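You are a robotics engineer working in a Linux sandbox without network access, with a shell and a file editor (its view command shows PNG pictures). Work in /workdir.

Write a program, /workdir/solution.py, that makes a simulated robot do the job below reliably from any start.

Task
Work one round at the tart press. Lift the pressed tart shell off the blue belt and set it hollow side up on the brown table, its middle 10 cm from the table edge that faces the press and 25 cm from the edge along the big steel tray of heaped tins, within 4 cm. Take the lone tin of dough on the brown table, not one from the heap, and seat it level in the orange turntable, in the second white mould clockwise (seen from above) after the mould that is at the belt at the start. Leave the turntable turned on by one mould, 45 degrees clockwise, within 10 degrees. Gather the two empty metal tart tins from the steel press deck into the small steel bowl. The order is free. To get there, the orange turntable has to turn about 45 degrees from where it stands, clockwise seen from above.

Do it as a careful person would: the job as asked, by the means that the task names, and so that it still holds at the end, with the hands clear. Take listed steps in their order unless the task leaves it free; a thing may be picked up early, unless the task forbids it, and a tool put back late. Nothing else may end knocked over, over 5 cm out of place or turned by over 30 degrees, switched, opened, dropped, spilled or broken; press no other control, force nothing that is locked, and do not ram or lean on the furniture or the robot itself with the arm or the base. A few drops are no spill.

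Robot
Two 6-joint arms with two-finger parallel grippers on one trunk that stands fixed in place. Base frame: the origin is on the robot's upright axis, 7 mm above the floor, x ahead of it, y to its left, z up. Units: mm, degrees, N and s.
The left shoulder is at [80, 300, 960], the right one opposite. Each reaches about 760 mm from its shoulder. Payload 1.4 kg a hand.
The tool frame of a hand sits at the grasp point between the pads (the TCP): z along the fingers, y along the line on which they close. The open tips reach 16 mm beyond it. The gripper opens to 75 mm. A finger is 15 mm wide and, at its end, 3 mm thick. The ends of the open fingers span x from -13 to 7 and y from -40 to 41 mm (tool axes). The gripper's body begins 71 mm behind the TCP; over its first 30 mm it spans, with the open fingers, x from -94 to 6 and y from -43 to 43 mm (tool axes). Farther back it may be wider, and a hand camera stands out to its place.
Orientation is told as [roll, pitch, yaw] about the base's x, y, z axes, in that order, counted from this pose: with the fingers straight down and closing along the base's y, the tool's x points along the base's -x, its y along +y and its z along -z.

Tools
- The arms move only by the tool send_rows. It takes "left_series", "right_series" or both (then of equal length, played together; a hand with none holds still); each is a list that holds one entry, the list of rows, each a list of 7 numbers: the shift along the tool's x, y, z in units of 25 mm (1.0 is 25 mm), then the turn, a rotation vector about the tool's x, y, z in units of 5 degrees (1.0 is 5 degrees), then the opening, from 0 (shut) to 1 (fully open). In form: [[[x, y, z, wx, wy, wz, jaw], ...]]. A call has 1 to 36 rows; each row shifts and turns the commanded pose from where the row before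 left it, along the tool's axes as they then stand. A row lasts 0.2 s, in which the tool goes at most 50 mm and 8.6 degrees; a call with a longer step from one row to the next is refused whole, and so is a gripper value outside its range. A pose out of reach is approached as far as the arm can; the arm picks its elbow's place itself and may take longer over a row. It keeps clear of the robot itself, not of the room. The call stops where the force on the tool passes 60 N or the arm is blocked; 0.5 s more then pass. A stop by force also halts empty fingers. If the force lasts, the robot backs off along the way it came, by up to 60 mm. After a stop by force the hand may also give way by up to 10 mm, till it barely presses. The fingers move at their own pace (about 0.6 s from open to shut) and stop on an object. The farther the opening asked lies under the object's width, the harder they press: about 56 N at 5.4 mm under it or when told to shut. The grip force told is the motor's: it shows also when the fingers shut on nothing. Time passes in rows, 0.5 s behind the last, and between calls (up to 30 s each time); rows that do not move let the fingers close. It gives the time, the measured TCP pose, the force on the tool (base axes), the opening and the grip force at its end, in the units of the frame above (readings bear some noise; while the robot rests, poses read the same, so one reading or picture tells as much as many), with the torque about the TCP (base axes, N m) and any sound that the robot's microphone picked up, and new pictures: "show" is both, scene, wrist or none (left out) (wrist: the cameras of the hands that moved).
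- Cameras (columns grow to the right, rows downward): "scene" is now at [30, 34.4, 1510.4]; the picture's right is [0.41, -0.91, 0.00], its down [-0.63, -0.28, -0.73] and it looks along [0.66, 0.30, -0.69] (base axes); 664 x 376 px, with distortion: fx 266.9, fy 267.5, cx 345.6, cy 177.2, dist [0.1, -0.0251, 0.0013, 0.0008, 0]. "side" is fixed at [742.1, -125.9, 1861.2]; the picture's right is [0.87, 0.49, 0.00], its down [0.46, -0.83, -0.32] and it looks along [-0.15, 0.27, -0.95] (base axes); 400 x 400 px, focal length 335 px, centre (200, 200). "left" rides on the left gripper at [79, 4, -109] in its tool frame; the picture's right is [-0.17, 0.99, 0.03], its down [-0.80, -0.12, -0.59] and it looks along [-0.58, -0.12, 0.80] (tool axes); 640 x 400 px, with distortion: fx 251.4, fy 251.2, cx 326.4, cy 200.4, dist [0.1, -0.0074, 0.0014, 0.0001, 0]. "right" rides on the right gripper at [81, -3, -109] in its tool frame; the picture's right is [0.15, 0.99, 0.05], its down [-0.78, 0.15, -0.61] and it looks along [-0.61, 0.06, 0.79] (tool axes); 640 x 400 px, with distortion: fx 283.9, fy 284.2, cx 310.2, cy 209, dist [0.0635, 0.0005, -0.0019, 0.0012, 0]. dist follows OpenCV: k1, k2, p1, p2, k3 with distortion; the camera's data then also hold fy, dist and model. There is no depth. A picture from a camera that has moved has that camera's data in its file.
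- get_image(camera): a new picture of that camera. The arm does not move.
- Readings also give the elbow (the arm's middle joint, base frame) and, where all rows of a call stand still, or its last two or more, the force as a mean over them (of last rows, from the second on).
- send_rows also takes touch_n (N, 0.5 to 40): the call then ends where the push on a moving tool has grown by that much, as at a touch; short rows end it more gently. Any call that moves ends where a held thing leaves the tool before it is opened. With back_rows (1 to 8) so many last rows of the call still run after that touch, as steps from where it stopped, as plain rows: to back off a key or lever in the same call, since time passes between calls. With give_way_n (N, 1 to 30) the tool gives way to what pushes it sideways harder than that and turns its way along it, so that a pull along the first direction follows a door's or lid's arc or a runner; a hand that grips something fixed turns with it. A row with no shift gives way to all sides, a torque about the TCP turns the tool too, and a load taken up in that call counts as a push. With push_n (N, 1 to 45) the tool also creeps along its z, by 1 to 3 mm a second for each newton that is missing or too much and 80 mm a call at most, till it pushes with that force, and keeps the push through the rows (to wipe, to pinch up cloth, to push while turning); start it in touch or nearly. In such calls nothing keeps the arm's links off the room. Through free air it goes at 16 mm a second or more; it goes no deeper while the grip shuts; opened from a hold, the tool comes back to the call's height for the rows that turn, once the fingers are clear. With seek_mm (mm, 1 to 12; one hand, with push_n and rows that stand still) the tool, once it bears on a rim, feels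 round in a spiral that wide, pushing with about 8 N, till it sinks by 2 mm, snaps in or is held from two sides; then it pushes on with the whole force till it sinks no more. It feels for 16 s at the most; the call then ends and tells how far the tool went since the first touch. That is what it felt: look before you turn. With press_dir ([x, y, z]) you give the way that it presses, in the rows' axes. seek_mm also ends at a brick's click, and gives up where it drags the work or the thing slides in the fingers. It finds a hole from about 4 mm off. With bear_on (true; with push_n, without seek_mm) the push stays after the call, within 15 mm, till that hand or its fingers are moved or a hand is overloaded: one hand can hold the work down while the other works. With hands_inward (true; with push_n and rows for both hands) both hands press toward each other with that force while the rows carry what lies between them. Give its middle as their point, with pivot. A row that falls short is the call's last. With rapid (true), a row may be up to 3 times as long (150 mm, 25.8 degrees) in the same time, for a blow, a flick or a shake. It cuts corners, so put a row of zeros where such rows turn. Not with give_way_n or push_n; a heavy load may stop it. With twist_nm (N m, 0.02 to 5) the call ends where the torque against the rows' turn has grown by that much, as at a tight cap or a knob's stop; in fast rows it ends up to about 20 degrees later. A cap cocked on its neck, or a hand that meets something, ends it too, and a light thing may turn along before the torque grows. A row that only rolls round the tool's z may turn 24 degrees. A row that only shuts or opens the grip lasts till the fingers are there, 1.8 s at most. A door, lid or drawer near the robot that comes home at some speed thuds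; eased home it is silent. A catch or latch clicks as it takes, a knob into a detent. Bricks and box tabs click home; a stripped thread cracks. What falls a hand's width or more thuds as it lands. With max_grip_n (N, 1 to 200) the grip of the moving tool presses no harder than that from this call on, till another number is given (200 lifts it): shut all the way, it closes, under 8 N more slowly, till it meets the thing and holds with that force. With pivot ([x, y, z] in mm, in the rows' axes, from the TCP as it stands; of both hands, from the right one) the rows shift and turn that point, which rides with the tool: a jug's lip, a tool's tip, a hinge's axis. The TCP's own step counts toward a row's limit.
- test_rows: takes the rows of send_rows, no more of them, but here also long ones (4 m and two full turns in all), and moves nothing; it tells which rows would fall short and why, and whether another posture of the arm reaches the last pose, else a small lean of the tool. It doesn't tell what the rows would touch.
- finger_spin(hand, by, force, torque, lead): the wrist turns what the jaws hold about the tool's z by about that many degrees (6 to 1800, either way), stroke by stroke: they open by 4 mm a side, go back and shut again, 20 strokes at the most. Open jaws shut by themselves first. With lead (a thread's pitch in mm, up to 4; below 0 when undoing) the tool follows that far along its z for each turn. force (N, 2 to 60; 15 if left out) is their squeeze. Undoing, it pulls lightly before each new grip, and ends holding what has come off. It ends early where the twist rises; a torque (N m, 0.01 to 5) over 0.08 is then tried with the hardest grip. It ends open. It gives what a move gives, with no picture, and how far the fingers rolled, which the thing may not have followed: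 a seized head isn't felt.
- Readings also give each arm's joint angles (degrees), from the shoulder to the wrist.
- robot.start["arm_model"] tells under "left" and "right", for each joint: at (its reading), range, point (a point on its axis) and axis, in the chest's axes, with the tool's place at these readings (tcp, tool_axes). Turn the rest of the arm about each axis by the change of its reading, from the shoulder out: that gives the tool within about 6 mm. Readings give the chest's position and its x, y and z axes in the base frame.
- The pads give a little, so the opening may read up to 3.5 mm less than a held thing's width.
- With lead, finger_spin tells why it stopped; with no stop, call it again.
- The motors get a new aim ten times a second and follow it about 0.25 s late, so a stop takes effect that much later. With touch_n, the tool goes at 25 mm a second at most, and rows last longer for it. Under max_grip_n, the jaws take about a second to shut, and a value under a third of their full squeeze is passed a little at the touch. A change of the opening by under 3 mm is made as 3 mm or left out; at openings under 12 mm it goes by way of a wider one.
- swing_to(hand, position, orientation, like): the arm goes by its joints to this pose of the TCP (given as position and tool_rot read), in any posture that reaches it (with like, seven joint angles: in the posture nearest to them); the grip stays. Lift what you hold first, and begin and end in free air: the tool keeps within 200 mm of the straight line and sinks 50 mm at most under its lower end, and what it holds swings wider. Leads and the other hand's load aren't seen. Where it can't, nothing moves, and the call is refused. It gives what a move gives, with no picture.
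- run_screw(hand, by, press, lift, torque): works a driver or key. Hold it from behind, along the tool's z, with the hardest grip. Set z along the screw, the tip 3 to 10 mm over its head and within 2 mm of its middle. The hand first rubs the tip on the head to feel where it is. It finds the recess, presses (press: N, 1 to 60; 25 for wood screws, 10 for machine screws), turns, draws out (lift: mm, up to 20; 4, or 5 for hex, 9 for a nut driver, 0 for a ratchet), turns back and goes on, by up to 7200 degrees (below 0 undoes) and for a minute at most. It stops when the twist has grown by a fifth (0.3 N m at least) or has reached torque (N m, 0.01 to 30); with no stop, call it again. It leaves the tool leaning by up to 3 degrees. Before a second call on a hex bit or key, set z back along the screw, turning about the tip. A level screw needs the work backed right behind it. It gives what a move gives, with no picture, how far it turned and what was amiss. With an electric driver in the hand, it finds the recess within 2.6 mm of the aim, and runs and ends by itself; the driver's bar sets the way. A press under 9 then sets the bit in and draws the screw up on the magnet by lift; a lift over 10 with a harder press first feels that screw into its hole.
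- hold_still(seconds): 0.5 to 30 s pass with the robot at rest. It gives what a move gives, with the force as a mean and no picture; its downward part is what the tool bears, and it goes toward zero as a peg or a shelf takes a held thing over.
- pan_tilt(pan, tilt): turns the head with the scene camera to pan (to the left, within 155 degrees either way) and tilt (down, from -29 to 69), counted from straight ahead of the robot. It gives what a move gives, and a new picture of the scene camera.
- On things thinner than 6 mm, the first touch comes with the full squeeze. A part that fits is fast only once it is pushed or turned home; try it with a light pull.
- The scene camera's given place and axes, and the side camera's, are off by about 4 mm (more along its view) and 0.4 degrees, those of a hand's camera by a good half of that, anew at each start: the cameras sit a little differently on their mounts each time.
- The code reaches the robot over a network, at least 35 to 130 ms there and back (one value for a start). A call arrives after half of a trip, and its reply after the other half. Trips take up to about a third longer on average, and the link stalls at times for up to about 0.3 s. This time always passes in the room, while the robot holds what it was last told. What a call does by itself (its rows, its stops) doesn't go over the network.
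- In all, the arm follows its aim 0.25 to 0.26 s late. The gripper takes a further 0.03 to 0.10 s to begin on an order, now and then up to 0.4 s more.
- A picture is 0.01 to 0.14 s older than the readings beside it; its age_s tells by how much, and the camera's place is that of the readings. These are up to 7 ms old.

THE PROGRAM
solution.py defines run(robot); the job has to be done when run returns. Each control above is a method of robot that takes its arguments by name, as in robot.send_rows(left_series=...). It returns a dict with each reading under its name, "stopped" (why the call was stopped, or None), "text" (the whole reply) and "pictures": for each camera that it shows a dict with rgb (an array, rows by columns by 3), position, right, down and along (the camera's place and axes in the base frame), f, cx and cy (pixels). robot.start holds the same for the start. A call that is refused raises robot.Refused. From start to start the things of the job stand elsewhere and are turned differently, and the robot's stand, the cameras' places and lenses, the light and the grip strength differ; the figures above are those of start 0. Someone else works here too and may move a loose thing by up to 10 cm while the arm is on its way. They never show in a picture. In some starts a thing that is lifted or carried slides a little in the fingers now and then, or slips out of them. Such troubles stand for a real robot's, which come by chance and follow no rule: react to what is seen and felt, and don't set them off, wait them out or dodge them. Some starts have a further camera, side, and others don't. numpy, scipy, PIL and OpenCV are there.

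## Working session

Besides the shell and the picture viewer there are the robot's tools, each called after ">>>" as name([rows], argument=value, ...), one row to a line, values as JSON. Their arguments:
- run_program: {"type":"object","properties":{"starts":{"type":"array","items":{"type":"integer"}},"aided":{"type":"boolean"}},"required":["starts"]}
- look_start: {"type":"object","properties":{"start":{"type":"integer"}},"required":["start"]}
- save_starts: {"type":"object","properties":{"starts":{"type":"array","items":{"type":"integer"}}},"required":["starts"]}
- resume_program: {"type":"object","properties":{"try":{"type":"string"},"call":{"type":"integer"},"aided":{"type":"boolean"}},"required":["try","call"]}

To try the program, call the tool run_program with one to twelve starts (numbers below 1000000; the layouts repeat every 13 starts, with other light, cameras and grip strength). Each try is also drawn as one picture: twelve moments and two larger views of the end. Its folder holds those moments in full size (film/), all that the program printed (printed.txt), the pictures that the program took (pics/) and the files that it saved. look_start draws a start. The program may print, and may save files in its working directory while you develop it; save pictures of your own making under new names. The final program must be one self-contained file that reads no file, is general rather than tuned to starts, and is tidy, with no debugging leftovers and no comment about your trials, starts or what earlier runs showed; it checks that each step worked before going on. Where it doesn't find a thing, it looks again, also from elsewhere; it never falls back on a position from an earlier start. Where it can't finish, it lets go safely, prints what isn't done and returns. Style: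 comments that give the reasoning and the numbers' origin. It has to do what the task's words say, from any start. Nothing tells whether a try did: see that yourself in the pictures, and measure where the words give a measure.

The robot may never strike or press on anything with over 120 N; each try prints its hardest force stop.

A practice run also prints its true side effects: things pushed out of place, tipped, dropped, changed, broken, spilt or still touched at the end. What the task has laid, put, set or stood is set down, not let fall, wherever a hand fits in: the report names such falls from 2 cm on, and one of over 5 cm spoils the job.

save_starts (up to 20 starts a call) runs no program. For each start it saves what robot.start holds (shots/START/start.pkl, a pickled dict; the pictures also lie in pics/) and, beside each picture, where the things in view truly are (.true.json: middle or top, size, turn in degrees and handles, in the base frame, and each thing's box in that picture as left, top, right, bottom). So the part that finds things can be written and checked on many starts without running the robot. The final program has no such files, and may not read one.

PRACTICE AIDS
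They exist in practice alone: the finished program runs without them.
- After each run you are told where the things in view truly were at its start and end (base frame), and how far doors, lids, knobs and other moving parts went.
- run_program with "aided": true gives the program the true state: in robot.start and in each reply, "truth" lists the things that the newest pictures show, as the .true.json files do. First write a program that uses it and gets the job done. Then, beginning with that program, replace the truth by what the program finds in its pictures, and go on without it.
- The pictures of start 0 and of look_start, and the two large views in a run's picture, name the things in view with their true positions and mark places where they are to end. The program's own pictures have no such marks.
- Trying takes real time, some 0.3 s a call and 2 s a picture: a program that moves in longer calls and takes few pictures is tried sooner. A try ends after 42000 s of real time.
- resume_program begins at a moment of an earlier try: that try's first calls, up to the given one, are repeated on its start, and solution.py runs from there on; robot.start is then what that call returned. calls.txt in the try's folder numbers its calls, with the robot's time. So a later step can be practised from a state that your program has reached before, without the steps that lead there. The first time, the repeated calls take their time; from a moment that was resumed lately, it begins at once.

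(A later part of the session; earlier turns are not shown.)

```bash
cd /workdir && cat src/p4_room.py src/p6_round.py
```

```text
# ---------------------------------------------------------------- the work place

# The press's build in its own frame: the origin is on the turntable's axis at the
# level of deck and table, x runs along the belt and y away from the operator.
# Measured in pictures from several sides; boxes are x from, to, y from, to, top.
DECK = (-260, 282, -224, 85, 0)
FREE_DECK = (80, 282, -224, -55, 0)     # the corner that turntable and belt leave open
TABLE = (369, 900, -440, 85, 0)
FREE_TABLE = (369, 630, -440, -88, 0)   # its open part within the arm's reach
WORK_AREA = (30, 630, -440, 85, 0)      # all that things are carried over
BELT = (195, 540, -52, 85, 77.5)        # its top at x = 0; it falls by BELT_SLOPE
BELT_SLOPE = 0.05
BELT_END = (560, 900, -50, 85, 30)      # where shells lie that the belt has run off
FITTINGS = (
    BELT_END,
    (195, 275, -67, -50, 60),           # guide bar before the belt
    (300, 560, -88, -50, 35),           # the belt's knob and foot
    (30, 110, 10, 85, 100),             # sweep arm
    (-260, 900, 85, 700, 900),          # column, guard, cylinder, controls and trays behind
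    (320, 1100, -1000, -445, 100),      # the tray of heaped tins
)
PLATE_RADIUS, PLATE_TOP = 186.0, 39.0
MOULD_CIRCLE, MOULD_FLOOR, MOULD_TOP = 135.0, 57.5, 70.0
BOWL_FLOOR = 4.5


@dataclass(eq=False)
class Spot:
    """Where a dish rests: its rim's middle, and the doubt of that sideways (infinite: to be sought)."""
    kind: Kind
    centre: np.ndarray
    doubt: float
    missed: bool = False    # whether a close picture has failed to show it


class Room:
    """The map of the work place, made from a head picture."""

    def __init__(self, picture):
        axis, mould_bearing = self.find_turntable(picture)
        corner, heading = self.find_table(picture, pose(axis, turn(Z, self.find_belt(picture, axis))))
        self.frame = pose(axis, turn(Z, heading))
        self.axis, self.level = axis, axis[2]
        self.shell_goal = corner + turn(Z, heading) @ [100.0, 250.0, SHELL.height]
        # Two moulds clockwise from the one that lies nearest to the belt's direction.
        self.first_bearing = heading + wrap(mould_bearing - heading, 45) - 90
        self.set_turn(0.0, doubt=1.0)
        self.things = {}
        self.tins_in_bowl = 0

    @staticmethod
    def find_turntable(picture):
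        """The foot of its axis and the bearing of a mould; the moulds' spacing gives the height."""
        floor_plan = plane_grid(1200, 8) + 850 * Z    # any bench height will do to begin with
        # Orange has a third more red than green, and twice as much green as blue.
        orange = (picture.shows(floor_plan) & (picture.colour("redness", floor_plan) > 0.27)
                  & (picture.colour("yellowness", floor_plan) > 0.65))
        near = floor_plan.reshape(-1, 3)[gaussian_filter(orange.astype(float), 12).argmax()] + 20 * Z
        moulds = [mould.centre for mould in picture.find(MOULD, near, 240)]
        if len(moulds) < 4:
            raise Trouble("the turntable is not in view")

        def spokes(fit):
            return np.array([picture.at_height(mould, fit[2]) for mould in moulds]) - fit

        fit = least_squares(lambda f: length(spokes(f)) - MOULD_CIRCLE, near, loss="soft_l1")
        true = np.abs(fit.fun) < 4
        if true.sum() < 4:
            raise Trouble("the moulds seen do not form the turntable's circle")
        phase = np.angle(np.exp(8j * np.radians(bearing(spokes(fit.x)[true]))).sum(), deg=True) / 8
        return fit.x - MOULD_TOP * Z, phase

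    @staticmethod
    def find_belt(picture, axis):
        """The belt's direction, to a degree or two; its middle lies 2.7 degrees to the left of that."""
        around = plane_grid(600, 5)
        points = axis + around + 58 * Z
        blueness = -picture.colour("redness", points) - picture.colour("yellowness", points)
        blue = picture.shows(points) & (blueness > 0.8) & (length(around) < 600)    # twice as blue as red
        if blue.sum() * 5 ** 2 < 15000:    # under half of its area
            raise Trouble("the belt is not in view")
        return bearing(around[blue].mean(0)) - 2.7

    @staticmethod
    def find_table(picture, frame):
        """The corner between the edge that faces the press and the edge along the tray, and its heading."""
        # Seen from the robot, the brown ends at the board's lower edges, 11 mm under its top.
        edges = np.r_[np.linspace(20 * Y, 320 * Y, 30), np.linspace(20 * X, 320 * X, 30)] - 11 * Z
        outward = np.repeat([-X, -Y], 30, axis=0)

        def pixels(fit, points):
            return picture.pixels(out_of(frame @ pose([*fit[:2], 0], turn(Z, fit[2])), points))

        fit = np.array([TABLE[0], TABLE[2], 0.0])
        for reach in (16, 4):
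            normals = across(unit(pixels(fit, edges + np.cross(Z, outward)) - pixels(fit, edges)))
            normals *= np.sign(dot(normals, pixels(fit, edges + outward) - pixels(fit, edges)))[:, None]
            marks, strength = picture.snap(pixels(fit, edges), normals, reach, "redness", "outline")
            best = least_squares(lambda f: dot(pixels(f, edges) - marks, normals), fit, loss="soft_l1")
            fit = best.x
        if ((np.abs(best.fun) < 1.5) & (strength > 0.04)).reshape(2, -1).mean(1).min() < 0.5:
            raise Trouble("the table's edges are not in view")
        return out_of(frame, [*fit[:2], 0]), bearing(frame[:3, 0]) + fit[2]

    def set_turn(self, turned, doubt):
        """Note how far clockwise the turntable has gone; the mould for the tin comes first."""
        self.turned = turned
        self.moulds = out_of(pose(self.axis + MOULD_TOP * Z, turn(Z, self.first_bearing - turned)),
                             circle(MOULD_CIRCLE, 8))
        self.pins = [Spot(PIN, mould + (MOULD_FLOOR - MOULD_TOP) * Z, doubt) for mould in self.moulds]

    def middle(self, box):
        return out_of(self.frame, [(box[0] + box[1]) / 2, (box[2] + box[3]) / 2, 0])

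    def within(self, box, points, margin=0.0):
        x, y, _ = np.moveaxis(into(self.frame, points), -1, 0)
        return (x > box[0] - margin) & (x < box[1] + margin) & (y > box[2] - margin) & (y < box[3] + margin)

    def ground(self, points, margin=0.0):
        """The height of the furniture under points, all of it widened by a margin."""
        tops = np.where(self.within(BELT, points, margin),
                        BELT[4] - BELT_SLOPE * into(self.frame, points)[..., 0], -self.level)
        for box in (DECK, TABLE, *FITTINGS):
            tops = np.where(self.within(box, points, margin), np.maximum(tops, box[4]), tops)
        spokes = level(points - self.axis)
        aside = wrap(bearing(spokes) - self.first_bearing + self.turned, 45)
        off_mould = np.abs(length(spokes) * np.exp(1j * np.radians(aside)) - MOULD_CIRCLE)
        recess = np.interp(off_mould + margin, (TIN.foot + 2, TIN.radius + 2), (MOULD_FLOOR, MOULD_TOP))
        turntable = np.maximum(tops, np.where(off_mould < MOULD.radius + margin, recess, PLATE_TOP))
        return self.level + np.where(length(spokes) < PLATE_RADIUS + margin, turntable, tops)

    def headroom(self, points, margin, ignore=None):
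        """How high points are over the furniture and over the things that stand on it."""
        tops = self.ground(points, margin)
        for spot in self.things.values():
            if spot is not ignore and np.isfinite(spot.doubt):
                kind, rim = spot.kind, spot.centre[2]
                floor = self.level + BOWL_FLOOR + TIN.height * self.tins_in_bowl if kind is BOWL else rim
                off = length(level(points - spot.centre))
                dish = np.interp(off + margin, (kind.foot - 2, kind.radius - 2), (floor, rim))
                tops = np.where(off < kind.radius + margin, np.maximum(tops, dish), tops)
        return points[..., 2] - tops

    def screened(self, eyes, point):
        """For each eye, the share of a small dish at the point that furniture hides."""
        rim = point + circle(TIN.radius, 8)
        sights = np.linspace(rim, eyes[:, None], 12)[1:]
        return (sights[..., 2] < self.ground(sights)).any(0).mean(-1)

    def may_rest(self, kind, point):
        """Whether a thing of this round can lie there, rather than one that only looks like it."""
        if length(level(point - self.axis)) < PLATE_RADIUS:
            return kind is DOUGH
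        places = (DECK, TABLE, BELT) if kind is SHELL else (DECK, TABLE)
        return any(self.within(box, point) for box in places) and not self.within(BELT_END, point)

    def search(self, picture, kind, near, reach):
        """The resting dishes of a kind around a point; where one is expected, less of it need show."""
        if reach < kind.radius:
            heights, least, share = [near[2]], LIKELY, 0.5
        else:    # the belt is about as high as the moulds' floors
            grounds = np.array([0, PLATE_TOP, MOULD_FLOOR + 4] if kind.pastry else [0])
            heights, least, share = self.level + grounds + kind.height, SURE, 1.0
        found = []
        for height in heights:
            for one in picture.find(kind, level(near) + height * Z, reach, least, share):
                rests = self.ground(picture.at_height(one.centre, height)) + kind.height
                # The camera's height, known to 2 mm, tells the distance the better the steeper it looks.
                steepness = unit(picture.eye - one.centre)[2]
                picture.weigh(kind, one, picture.at_height(one.centre, rests), doubt=2 / steepness)
                if abs(rests - height) < 14 and self.may_rest(kind, one.centre):
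                    found.append(one)
        return distinct(found, kind.radius)

    def note(self, name, kind, centre, doubt):
        """Enter where a thing rests; if it has not moved, it stays the same landmark."""
        centre = level(centre) + (max(self.ground(centre), self.level) + kind.height) * Z
        known = self.things.get(name)
        if known and np.isfinite(known.doubt + doubt) and length(centre - known.centre) < 10:
            known.centre = centre
        else:
            self.things[name] = Spot(kind, centre, doubt)

# ---------------------------------------------------------------- the round

TINS = ("first empty tin", "second empty tin")


def tuck(arm, azimuth):
    """Fold the arm, with the hand well over anything on a bench, and turn it to an azimuth."""
    folded = arm.chain.inverse(pose(arm.chain.base + 250 * X + 70 * Z, aim(0, 80)))
    raised = arm.calibration.joints(shifted(arm.tool, max(arm.chain.base[2] + 40 - arm.tool[2, 3], 0) * Z))
    arm.follow([raised, np.r_[raised[0], folded[1:]], np.r_[azimuth, folded[1:]]], 240.0)


def overview(arm, pan, unfold):
    """A head picture; the arm would hide the work, so it waits at the robot's side meanwhile.

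    Where the press stands right behind the shoulder, the arm also has to unfold away from it.
    """
    azimuth = arm.joints[0]
    tuck(arm, 140.0)
    arm.anchor()
    if unfold:
        arm.follow([(140, 55, 25, 90, 0, 0)], 200.0)
    reply = arm.robot.pan_tilt(pan=float(pan), tilt=48.0)
    tuck(arm, azimuth)
    return Picture(reply["pictures"]["scene"])


def survey(robot, arm):
    """Map the work place and the things in it; also gives the way to get that head picture again."""
    for aside, unfold in product((0, 15, -15, 45, -45), (False, True)):
        look_over = partial(overview, arm, robot.start["head pan, tilt"][0] + aside, unfold)
        with suppress(Trouble):
            picture = look_over()
            room = Room(picture)
            break
    else:
        raise Trouble("press, belt and table are not to be seen")

    for names, kind, place, free_part in ((TINS, TIN, DECK, FREE_DECK),
                                          (["tart shell"], SHELL, BELT, BELT),
                                          (["tin of dough"], DOUGH, TABLE, FREE_TABLE),
                                          (["bowl"], BOWL, TABLE, FREE_TABLE)):
        middle = room.middle(free_part)
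        seen = [one for one in room.search(picture, kind, middle, 260) if room.within(place, one.centre)
                and room.within(BELT, one.centre) == (place is BELT)]
        for name in names:
            if seen:
                room.note(name, kind, seen.pop(0).centre, doubt=3.0)
            else:    # the hand's camera will search the open part of that surface
                room.note(name, kind, middle, doubt=np.inf)
    return room, look_over


class Round:
    """The steps of the job, each with the check that tells whether it is done."""

    def __init__(self, arm, room, look_over):
        self.arm, self.room, self.hand = arm, room, Hand(arm, room, look_over)
        self.seated = False    # whether the tin of dough was in its mould when it was last seen

    @property
    def pushed(self):
        """Whether the turntable may have moved since it was last seen."""
        return np.isinf(self.room.pins[0].doubt)

    def calibrate(self):
        """Look at the ejector pins from the kinds of posture that the work needs."""
        sightings = self.arm.calibration.sightings
        front = self.room.axis + 110 * unit(level(self.arm.chain.base - self.room.axis)) + MOULD_FLOOR * Z
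        for roll, pitch in ((0, 75), (85, 70), (85, 45), (0, 50), (-85, 50), (-60, 70)):
            # The hand may be 40 mm off at first; the pins are 103 mm apart.
            with suppress(Hopeless):
                self.hand.view(front, 230, [roll], [pitch], reach=45.0 if len(sightings) < 6 else 25.0)
        if len(sightings) < 6:
            raise Trouble("the hand's camera does not make out the moulds")

    # The tin of dough

    def dough_is_seated(self):
        tin = self.hand.find("tin of dough")
        if self.pushed:
            self.measure_turn(tin)
        # The recess leaves the tin 2 mm of play; one that sits on the recess's wall is farther off.
        self.seated = self.hand.lies_at("tin of dough", tin, self.room.moulds[0], tolerance=5)
        return self.seated

    def seat_dough(self):
        hand, mould = self.hand, self.room.moulds[0]
        if not hand.load:
            off = level(self.room.things["tin of dough"].centre - mould)
            if length(off) < 22:    # its foot is in the recess already
                return self.nudge_dough(off)
            try:
                hand.take("tin of dough")
            except Hopeless:
                return hand.draw_nearer("tin of dough")
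        release = partial(hand.choose_release, mould, range(-8, 9, 4))
        hand.travel(hand.above(release()))
        hand.look()
        hand.set_down(release())

    def nudge_dough(self, off):
        """Push the rim that lies on the mould's top inward, till the tin sinks into its seat."""
        hand, arm = self.hand, self.arm
        outside, inside = (hand.fingertips_at(self.room.moulds[0] + way * unit(off) + 3 * Z, 80)
                           for way in (DOUGH.radius + length(off) + 20, DOUGH.radius + 3))
        arm.opening = 0
        hand.travel(shifted(outside, 25 * Z))
        self.room.set_turn(self.room.turned, doubt=np.inf)
        arm.slide(outside, 40.0)
        arm.settle(outside)
        arm.slide(inside, 25.0)
        hand.withdraw()

    # The turntable

    def measure_turn(self, tin):
        """The moulds look alike, so the tin tells roughly how far they have gone, and the pins exactly."""
        room, spoke = self.room, level(tin.centre - self.room.axis)
        if abs(length(spoke) - MOULD_CIRCLE) < 10:
            room.set_turn(wrap(room.first_bearing - bearing(spoke)), doubt=np.inf)
        picture = self.hand.view(room.moulds[0], 240)
        ahead = [wrap(bearing(pin.centre - room.axis) - bearing(seen.centre - room.axis))
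                 for pin in room.pins for seen in picture.find(PIN, pin.centre, 35)[:1]]
        room.set_turn(room.turned + np.median(ahead or 0), doubt=3.0)

    def table_is_turned(self):
        if not (self.dough_is_seated() if self.pushed else self.seated):
            raise Hopeless("the turntable is not turned on without the tin in its mould")
        return abs(self.room.turned - 45) < 4    # well within the 10 degrees allowed

    def turn_table(self):
        """Push a mould on by its side, with the shut fingers in the notch beside it."""
        room, hand, arm = self.room, self.hand, self.arm
        missing = 45 - room.turned
        # At 165 mm from the axis the fingers have 4.5 degrees of play in the notch.
        play = 4.5 * np.sign(missing)
        stroke = np.clip(missing, -50, 50) + play
        toward_arm = bearing(arm.chain.base - room.axis) + stroke / 2
        notch = toward_arm + wrap(room.first_bearing - room.turned + 22.5 - toward_arm, 45)

        def at(gone, height=PLATE_TOP + 13):
            return hand.fingertips_at(room.axis + turn(Z, notch - gone) @ (165 * X) + height * Z, 60)

        arm.opening = 0
        hand.travel(at(0, MOULD_TOP + 22))
        arm.settle(at(0, MOULD_TOP + 22))
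        arm.slide(at(0), 40.0)
        arm.settle(at(0), tolerance=2.5, tries=2)

        room.set_turn(45.0, doubt=np.inf)
        room.note("tin of dough", DOUGH, room.moulds[0], doubt=np.inf)
        # The soft arm trails by centimetres, so each step is led by the lag of the one before.
        for gone in [*np.linspace(0, stroke, int(abs(stroke) / 8) + 2)[1:], stroke, stroke]:
            lag = arm.command - arm.joints
            if length(arm.force) > 40:
                raise Trouble("the turntable does not give way")
            arm.follow([arm.calibration.joints(at(gone)) + lag], 40.0)
        arm.slide(at(stroke - play), 40.0)
        arm.slide(at(stroke - play, MOULD_TOP + 30))

    # The shell

    def shell_is_placed(self):
        # Of the 40 mm allowed, 10 are kept for the error of the table's edges.
        return self.hand.lies_at("tart shell", self.hand.find("tart shell"), self.room.shell_goal, tolerance=30)

    def place_shell(self):
        hand = self.hand
        if hand.load in TINS:    # it has served as a rake
            return self.gather_tin(hand.load)
        if not hand.load:
            try:
                hand.take("tart shell")
            except Hopeless:
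                return self.rake_shell()
        # Half of the 40 mm allowed may go for reach; a tin's height too high, it would lie on something.
        release = partial(hand.choose_release, self.room.shell_goal, range(-20, 7, 2), leeway=20, highest=13)
        hand.travel(hand.above(release()))
        hand.look()
        hand.set_down(release())

    def rake_shell(self):
        """Draw a shell that lies beyond the fingers back along the belt; a held tin reaches 50 mm farther."""
        room, hand = self.room, self.hand
        shell = room.things["tart shell"].centre
        tin = next((name for name in TINS if not self.tin_is_gathered(name)), None)
        if not tin or not room.within(BELT, shell):
            raise Hopeless("the hand cannot get at the tart shell")
        hand.take(tin)
        # On the line y = 0 the shell lies wholly on the belt, close to its near edge.
        x, _, z = into(room.frame, shell)
        hand.rake("tart shell", out_of(room.frame, [x - 100, 0, z + 100 * BELT_SLOPE]))

    # The empty tins

    def tin_is_gathered(self, name):
        room, hand = self.room, self.hand
        if name not in room.things:
            return True
        last = room.things[name]
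        if np.isinf(last.doubt) and length(level(last.centre - room.things["bowl"].centre)) < BOWL.radius:
            # It left the fingers over the bowl. Two tins nest and look like one,
            # so it also has to show that none has jumped out.
            bowl, picture = hand.find("bowl").centre, self.arm.look()
            inside = bowl + (BOWL_FLOOR + TIN.height - BOWL.height) * Z
            if picture.find(TIN, inside, 12, LIKELY, 0.5, lean=10.0) and not hand.spot(name, picture, bowl, 160):
                del room.things[name]
                room.tins_in_bowl += 1
                return True
        hand.find(name)
        return False

    def gather_tin(self, name):
        hand = self.hand
        if not hand.load:
            if not np.isfinite(self.room.things["bowl"].doubt):
                hand.find("bowl")
            hand.take(name)
        else:
            hand.find("bowl")
        release = partial(hand.choose_release, leeway=10, tilts=range(-18, 31, 3))
        hand.travel(hand.above(release(self.room.things["bowl"].centre)))
        hand.set_down(release(hand.confirm("bowl", hand.look())))

    # All of it

    def accomplish(self, is_done, act):
        """Act until a look shows the step done."""
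        for tries_left in range(9, -1, -1):
            try:
                if not self.hand.load and is_done():
                    return True
                if tries_left:
                    act()
            except Trouble as trouble:
                print(f"Trouble: {trouble}.")
                self.hand.recover()
                if isinstance(trouble, Hopeless):
                    break
        self.hand.put_back()
        return False

    def work(self):
        """Do the steps, and give those that are not done."""
        # The tin of dough goes first: it stands where the shell is to go, and it marks its mould.
        steps = {
            "seat the tin of dough in its mould": (self.dough_is_seated, self.seat_dough),
            "turn the turntable on by one mould": (self.table_is_turned, self.turn_table),
            "set the tart shell on the table": (self.shell_is_placed, self.place_shell),
        }
        for name in TINS:
            steps[f"put the {name} into the bowl"] = (partial(self.tin_is_gathered, name),
                                                      partial(self.gather_tin, name))
        self.calibrate()
        for step in steps.values():
            self.accomplish(*step)
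        # A second pass looks whether all still holds, and mends what does not.
        return [task for task, step in steps.items() if not self.accomplish(*step)]


def run(robot):
    arm = Arm(robot, "left")    # the press stands on that side
    try:
        undone = Round(arm, *survey(robot, arm)).work()
    except Trouble as trouble:
        undone = [f"the whole round, since {trouble}"]
    with suppress(Trouble):
        tuck(arm, arm.joints[0])
    print("Not done: " + "; ".join(undone) + "." if undone else "The round is done.")
```

```bash
cd /workdir && cat src/p5_hand.py
```

```text
# ---------------------------------------------------------------- handling things

@dataclass(frozen=True)
class Grip:
    """A way to take a dish."""
    point: tuple            # where in the tool frame the rim's plane is gripped
    before: float           # how far before the dish's middle that is
    rolls: tuple
    pitch: float            # the best one; far things force a flatter one
    opening: float
    slope: float = 0        # of the last stretch of the approach, unless that runs along the fingers
    wall: float = 0         # the slope of a pinched wall, which comes to lie flat between the pads
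    force: float = 0
    widths: tuple = ()      # the readings between which the dish is held
    let_go: float = OPEN    # the opening that frees it


# Tins and shell are nearly as wide as the jaws, so the empty ones are pinched by the near wall.
# That is 3 to 4 mm thick and slopes outward; with jaws over 20 mm the lower finger would
# meet the ground first. The shell gets less than the 7 N that dent food. The tin of dough is
# taken across its rim, so that no finger touches the dough; it centres itself on a flat approach.
GRIPS = {
    TIN: Grip((-1, 0, 8), 31.5, (90, -90), 52, 17, wall=42, force=15, widths=(1.5, 8), let_go=14),
    SHELL: Grip((-1, 0, 7), 32.0, (90, -90), 49, 19, wall=49, force=4, widths=(2, 11), let_go=16),
    DOUGH: Grip((-2, 0, 9), 0.0, (0,), 65, OPEN, slope=35, force=10, widths=(60, 73)),
}
# Shut fingertips aimed 7 mm too deep rest on a full tin with some 3 N, as soft as the stretched arm is.
DRAG = Grip((-1, 0, 7), 18.0, (90, -90), 35, 0, slope=80)


def cheapest(tools, costs, complaint):
    if not np.isfinite(costs.min()):
        raise Hopeless(complaint)
    return tools[costs.argmin()]


class Hand:
    """Finds, takes and sets down the things of a room with one arm."""

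    def __init__(self, arm, room, look_over):
        self.arm, self.room, self.look_over = arm, room, look_over
        self.load = None      # the name of the thing in the fingers
        self.origin = None    # the spot it was taken from
        self.grip = None      # the way it was taken
        self.hold = None      # its rim's pose in the tool frame

    # Getting about

    def outline(self, opening):
        points = self.arm.outline(opening)
        return np.r_[points, out_of(self.hold, self.origin.kind.outline)] if self.load else points

    def clearance(self, tools, margin, opening=None):
        if opening is None:
            opening = max(self.arm.width, self.arm.opening)
        return self.room.headroom(out_of(tools, self.outline(opening)), margin).min(-1)

    def travel(self, goal):
        """Go up, across and down; no higher than needed, so that nothing can fall far."""
        arm, start = self.arm, self.arm.tool
        # Halfway, the hand is turned as its joints have it, so that it rolls the way they allow.
        halfway = arm.calibration.tool((arm.joints + arm.calibration.joints(goal)) / 2)[:3, :3]
        for rise in range(0, 200, 10):
            height = max(start[2, 3], goal[2, 3]) + rise
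            up, over = (shifted(end, (height - end[2, 3]) * Z) for end in (start, goal))
            corners = [start, up, pose((up + over)[:3, 3] / 2, halfway), over, goal]
            way = np.concatenate([*map(straight, corners, corners[1:], (4, 12, 12, 4))])
            postures = np.clip(arm.calibration.joints(way), Chain.LOW, Chain.HIGH)
            # The margins cover the centimetre by which the moving arm trails or cuts corners.
            if self.clearance(arm.calibration.tool(postures[3:28]), margin=12).min() > 17:
                return arm.follow(postures, 150.0 if self.load else 200.0)
        raise Trouble("there is no clear way for the hand")

    # Looking

    def look(self, reach=14.0):
        """A hand picture; each known rim that it shows well improves the calibration."""
        arm, picture = self.arm, self.arm.look()
        if self.load:
            self.check_hold(picture)
            picture.hide(out_of(arm.tool @ self.hold, 1.1 * self.origin.kind.outline))
        for spot in [*self.room.pins, *self.room.things.values()]:
            # It has to be some 20 pixels across, not too flat an ellipse, and nearly all in view.
            sight = picture.eye - spot.centre
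            if (np.isfinite(spot.doubt) and length(sight) < 250 + 5 * spot.kind.radius
                    and unit(sight)[2] > 0.4 and picture.shows(spot.centre + spot.kind.outline).mean() > 0.85):
                for seen in picture.find(spot.kind, spot.centre, reach)[:1]:
                    arm.calibration.add(arm.joints, picture.eye, seen.centre, spot)
        if arm.calibration.sightings:
            arm.calibration.fit()
        picture.place = arm.tool @ arm.mount
        return picture

    def view(self, point, distance, rolls=range(-90, 91, 45), pitches=range(30, 81, 10), reach=14.0):
        """Look at a point from that distance, as steeply as the arm allows."""
        swing, pitch, roll, aside = choices((-25, 0, 25), pitches, rolls, (-0.4, 0, 0.4))
        axes = aim(self.arm.azimuth(point) + swing, pitch, roll)
        # This line of sight passes midway between the fingertips and the picture's upper edge.
        rays = np.einsum("nij,nj->ni", axes, unit(aside[:, None] * Y + Z - 0.27 * X))
        tools = pose(point - distance * rays - axes @ self.arm.mount[:3, 3], axes)
        if not self.load:
            self.arm.opening = OPEN
        # One unit of cost is worth 8 degrees of steepness; a load is not to be rolled over.
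        costs = (angle_between(rays, -Z) / 8 + np.abs(swing) / 25 + 3 * np.abs(aside)
                 + np.abs(roll - self.arm.joints[5]) / (20 if self.load else 200) + self.arm.strain(tools) / 3
                 + 8 * self.room.screened(point - distance * rays, point)
                 + np.where(self.clearance(tools, margin=15) > 22, 0, np.inf))
        self.travel(cheapest(tools, costs, "the hand cannot get a view"))
        return self.look(reach)

    def spot(self, name, picture, near, reach):
        """Enter a thing in the map if the picture shows it, and not as one of the other things."""
        things, kind = self.room.things, self.room.things[name].kind
        others = [spot for other, spot in things.items() if other != name and np.isfinite(spot.doubt)]
        for one in self.room.search(picture, kind, near, reach):
            if all(length(picture.at_height(one.centre, spot.centre[2]) - spot.centre) > spot.kind.radius
                   for spot in others):
                self.room.note(name, kind, one.centre, doubt=6.0)
                return one
        return None

    def find(self, name):
        """Look for a thing: where it was last, then as far as it may have been moved, then all over."""
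        last = self.room.things[name].centre
        with suppress(Trouble):
            picture = self.view(last, 240)
            seen = self.spot(name, picture, last, 15) or self.spot(name, picture, last, 130)
            if seen:
                return seen
        if self.spot(name, self.look_over(), self.room.middle(WORK_AREA), 400):
            last = self.room.things[name].centre
        for point in [last, *(last + circle(110, 4))]:
            with suppress(Trouble):
                seen = self.spot(name, self.view(point, 320), point, 150)
                if seen:
                    return seen
        raise Hopeless(f"the {name} is nowhere to be seen")

    def confirm(self, name, picture):
        """Where a thing is by a close picture; it may have been moved meanwhile."""
        last = self.room.things[name]
        before = last.centre
        seen = self.spot(name, picture, before, 15)
        # Once it has been missed and then found at the same place again, it is just hard to see from here.
        if not seen and not last.missed:
            last.missed = True
            raise Trouble(f"the {name} does not show where it was")
        # A rim seen at under 12 degrees is hardly more than a line.
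        return seen.centre if seen and unit(picture.eye - before)[2] > 0.2 else before

    def lies_at(self, name, seen, goal, tolerance):
        """Whether a thing just seen lies level at a goal.

        From above, two pixels of error look like a lean of 15 degrees,
        so in a near miss a flatter view has the last word.
        """
        def fits(one):
            return length(level(one.centre - goal)) < tolerance and angle_between(one.normal, Z) < 9

        if not fits(seen) and length(level(seen.centre - goal)) < tolerance + 5:
            place = self.room.things[name].centre
            seen = self.spot(name, self.view(place, 220, [0], [40, 50, 60]), place, 15) or seen
        return fits(seen)

    def check_hold(self, picture=None):
        """Feel that the load is still there, and see how it sits now."""
        kind, arm = self.origin.kind, self.arm
        thinnest, thickest = self.grip.widths
        if not thinnest < arm.width < thickest:
            raise Trouble(f"the {self.part_with()} is not between the fingers")
        if picture:
            rim = arm.tool @ self.hold
            for seen in picture.find(kind, rim[:3, 3], 18, normal=rim[:3, 2], lean=10.0)[:1]:
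                picture.weigh(kind, seen, rim[:3, 3], doubt=4.0)
                self.hold = np.linalg.inv(arm.tool) @ seen.frame

    def part_with(self):
        """The load has left the fingers, and is to be sought below them."""
        name, self.load = self.load, None
        self.room.note(name, self.origin.kind, (self.arm.tool @ self.hold)[:3, 3], doubt=np.inf)
        return name

    # Taking

    def choose_grip(self, spot, grip):
        """Of the poses for a grip from all sides, the one with most room, ease and view."""
        swing, pitch, roll = choices(range(-90, 91, 6), np.arange(grip.pitch + 8, 10, -2), grip.rolls)
        axes = aim(self.arm.azimuth(spot.centre) + swing, pitch, roll)
        tools = pose(spot.centre - grip.before * unit(level(axes[..., 2])) - axes @ grip.point, axes)
        points = self.outline(grip.opening)
        # The finger ends may brush the ground; parts farther back are to keep off everything.
        grace = np.clip(12 - 0.3 * (TIP[2] - points[:, 2]), 0, None)
        room_left = (self.room.headroom(out_of(tools, points), 6, ignore=spot) + grace).min(-1)
        # One unit of cost is worth 5 degrees off the best pitch, or 2 mm less room.
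        costs = (np.abs(swing) / 20 + np.abs(pitch - grip.pitch) / 5 + (roll < 0) / 2 + self.arm.strain(tools)
                 + 8 * self.room.screened((tools @ self.arm.mount)[:, :3, 3], spot.centre)
                 + np.where(room_left > 3, np.maximum(12 - room_left, 0) / 2, np.inf))
        return cheapest(tools, costs, f"the hand cannot get at the {spot.kind.name}")

    def approach(self, name, grip):
        """Bring the fingers to a thing, looking twice more on the way; gives the pose aimed at."""
        arm, spot = self.arm, self.room.things[name]
        tool = self.choose_grip(spot, grip)
        offset = shifted(tool, -spot.centre)
        # From 26 mm back, the fingertips are well clear of the rim and hide little of it.
        back = -26 * (aim(bearing(tool[:3, 2]), grip.slope)[:, 2] if grip.slope else tool[:3, 2])
        arm.opening = grip.opening
        self.travel(shifted(tool, back + 35 * Z))
        arm.anchor()
        places = [spot.centre, self.confirm(name, self.look())]
        arm.slide(shifted(offset, places[-1] + back))
        arm.settle(shifted(offset, places[-1] + back))
        # A glint or a finger before the rim can spoil one picture of the three.
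        tool = shifted(offset, np.median([*places, self.confirm(name, self.look())], axis=0))
        arm.land(tool, back)
        return tool

    def take(self, name):
        grip = GRIPS[self.room.things[name].kind]
        tool = self.approach(name, grip)
        axes = aim(0, grip.wall, np.copysign(90, self.arm.joints[5])).T if grip.wall else tool[:3, :3].T
        self.grip, self.hold = grip, pose(grip.point + grip.before * axes[:, 0], axes)
        if grip.wall:
            # Half shut, the lower finger is off the ground, so that the wall can be taken deeper.
            self.arm.set_jaws(grip.opening - 7, grip.force)
            self.arm.land(shifted(tool, 2 * tool[:3, 2]), -tool[:3, 2])
        self.arm.set_jaws(0, grip.force)
        self.load, self.origin = name, self.room.things.pop(name)
        self.check_hold()
        self.lift_off(tool)
        self.look()

    def draw_nearer(self, name):
        """Drag a full tin that is too far for a grip, where the camera under the hand would meet the table."""
        spot = self.room.things[name]
        shifts = np.outer(range(10, 51, 10), unit(level(self.arm.chain.base - spot.centre)))
        # All along the way, its whole rim has to stay over free and level ground.
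        heights = self.room.headroom(spot.centre + shifts[:, None] + circle(DOUGH.radius, 16), 0, ignore=spot)
        shifts = shifts[np.logical_and.accumulate((np.abs(heights - DOUGH.height) < 3).all(1))]
        if not len(shifts):
            raise Hopeless(f"the hand cannot get at the {name}")
        end = shifted(self.approach(name, DRAG), shifts[-1])
        self.room.note(name, DOUGH, spot.centre + shifts[-1], doubt=np.inf)
        self.arm.slide(shifted(end, -6 * Z), 30.0)
        self.arm.slide(shifted(end, 40 * Z))

    def rake(self, name, goal):
        """Turn the held tin over, lower its far edge into a dish, and draw that to a goal."""
        arm, spot = self.arm, self.room.things[name]
        edge = max(out_of(self.hold, circle(TIN.radius, 36)), key=lambda point: point[2])
        # The round edge still hooks the dish 18 mm before its middle; the floor is 10 mm under the rim.
        swing, pitch, before = choices(range(-18, 19, 6), range(0, 21, 4), (0, 6, 12, 18))
        axes = aim(arm.azimuth(spot.centre) + swing, pitch, -np.copysign(90, arm.joints[5]))
        tools = pose(spot.centre - 10 * Z - before[:, None] * unit(level(axes[..., 2])) - axes @ edge, axes)
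        tool = cheapest(tools, arm.strain(tools) + before / 2, f"the {name} is out of reach")
        shift = goal - spot.centre
        self.travel(shifted(tool, 35 * Z + shift / 5))
        arm.anchor()
        self.look()
        self.room.note(name, spot.kind, goal, doubt=np.inf)
        arm.land(tool, Z)
        arm.slide(shifted(tool, shift), 25.0)
        arm.slide(shifted(tool, shift + 35 * Z))

    def lift_off(self, tool):
        """Raise the load; its rim may lie under the turntable's edge or a bar, so draw it clear first."""
        shifts = np.concatenate([np.zeros((1, 3)), *(circle(way, 12) for way in (10, 20, 30))])
        rims = self.origin.centre + shifts[:, None] + circle(self.origin.kind.radius, 20)
        shift = shifts[(self.room.headroom(rims, margin=7) < -5).sum(1).argmin()]
        if shift.any():
            self.arm.slide(shifted(tool, shift + 9 * Z), 40.0)
        self.arm.slide(shifted(tool, shift + 28 * Z))

    # Setting down

    def choose_release(self, target, tilts, leeway=0.0, highest=30.0):
        """The pose that brings the load lowest over a target, within a leeway of it and not too high.

        A tilt lowers the load's far side, and stands the fingers more upright.
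        """
        arm, hold = self.arm, self.hold
        upright = facing(hold[:3, 2]).T
        upright = turn(Z, -bearing(upright[:, 2])) @ upright
        shifts = np.unique(np.r_[np.zeros((1, 3)), circle(leeway / 2, 6), circle(leeway, 12)], axis=0)
        swing, tilt, which = choices(range(-45, 46, 15), tilts, range(len(shifts)))
        shifts = shifts[which.astype(int)] @ turn(Z, arm.azimuth(target)).T
        axes = turn(Z, arm.azimuth(target) + swing) @ turn(Y, tilt) @ upright
        tools = pose(target + shifts - axes @ hold[:3, 3], axes)
        rise = 2 - self.clearance(tools, margin=6, opening=self.grip.let_go)
        tools = shifted(tools, rise[:, None] * Z)
        # One unit of cost is worth 2 mm of height.
        costs = (np.where(rise < highest, rise / 2, np.inf) + np.abs(tilt) / 10 + np.abs(swing) / 20
                 + length(shifts) / 10 + arm.strain(tools))
        return cheapest(tools, costs, f"the place for the {self.load} is taken or out of reach")

    def above(self, release):
        """A pose over a release, clear of the rims around it, and nearer so that the arm need not stretch."""
        way = Z - 0.25 * unit(level(release[:3, 2]))
        return shifted(release, (18 - self.clearance(release, margin=25)) * way)

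    def set_down(self, release):
        arm = self.arm
        arm.anchor()
        arm.slide(self.above(release))
        arm.settle(self.above(release), tolerance=2.5, tries=2)
        arm.land(release, Z)
        self.check_hold()
        self.part_with()
        arm.set_jaws(self.grip.let_go)
        self.withdraw()

    def withdraw(self):
        """Draw the fingers back along themselves, from under any rim, then lift them clear."""
        tool = self.arm.tool
        tool = shifted(tool, 10 * Z - 20 * tool[:3, 2])
        self.arm.slide(tool, 40.0)
        self.arm.slide(shifted(tool, np.clip(25 - self.clearance(tool, margin=40), 10, 90) * Z), 90.0)

    def recover(self):
        """After trouble, get the hand free, with its load if it still holds that."""
        with suppress(Trouble):
            if self.load:
                self.check_hold()
        with suppress(Trouble):
            if not self.load and self.arm.opening == 0 and self.arm.width > 1:    # on something unknown
                self.arm.set_jaws(self.grip.let_go if self.grip else OPEN)
            self.withdraw()
        self.arm.anchor()

    def put_back(self):
        """Set a load that cannot be delivered down where it came from."""
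        for _ in range(3):
            if not self.load:
                return
            try:
                release = self.choose_release(self.origin.centre, leeway=30, tilts=range(-20, 11, 5))
                self.travel(self.above(release))
                self.set_down(release)
            except Trouble:
                self.recover()

    def fingertips_at(self, point, pitch):
        axes = aim(self.arm.azimuth(point), pitch)
        return pose(point - axes @ TIP, axes)
```

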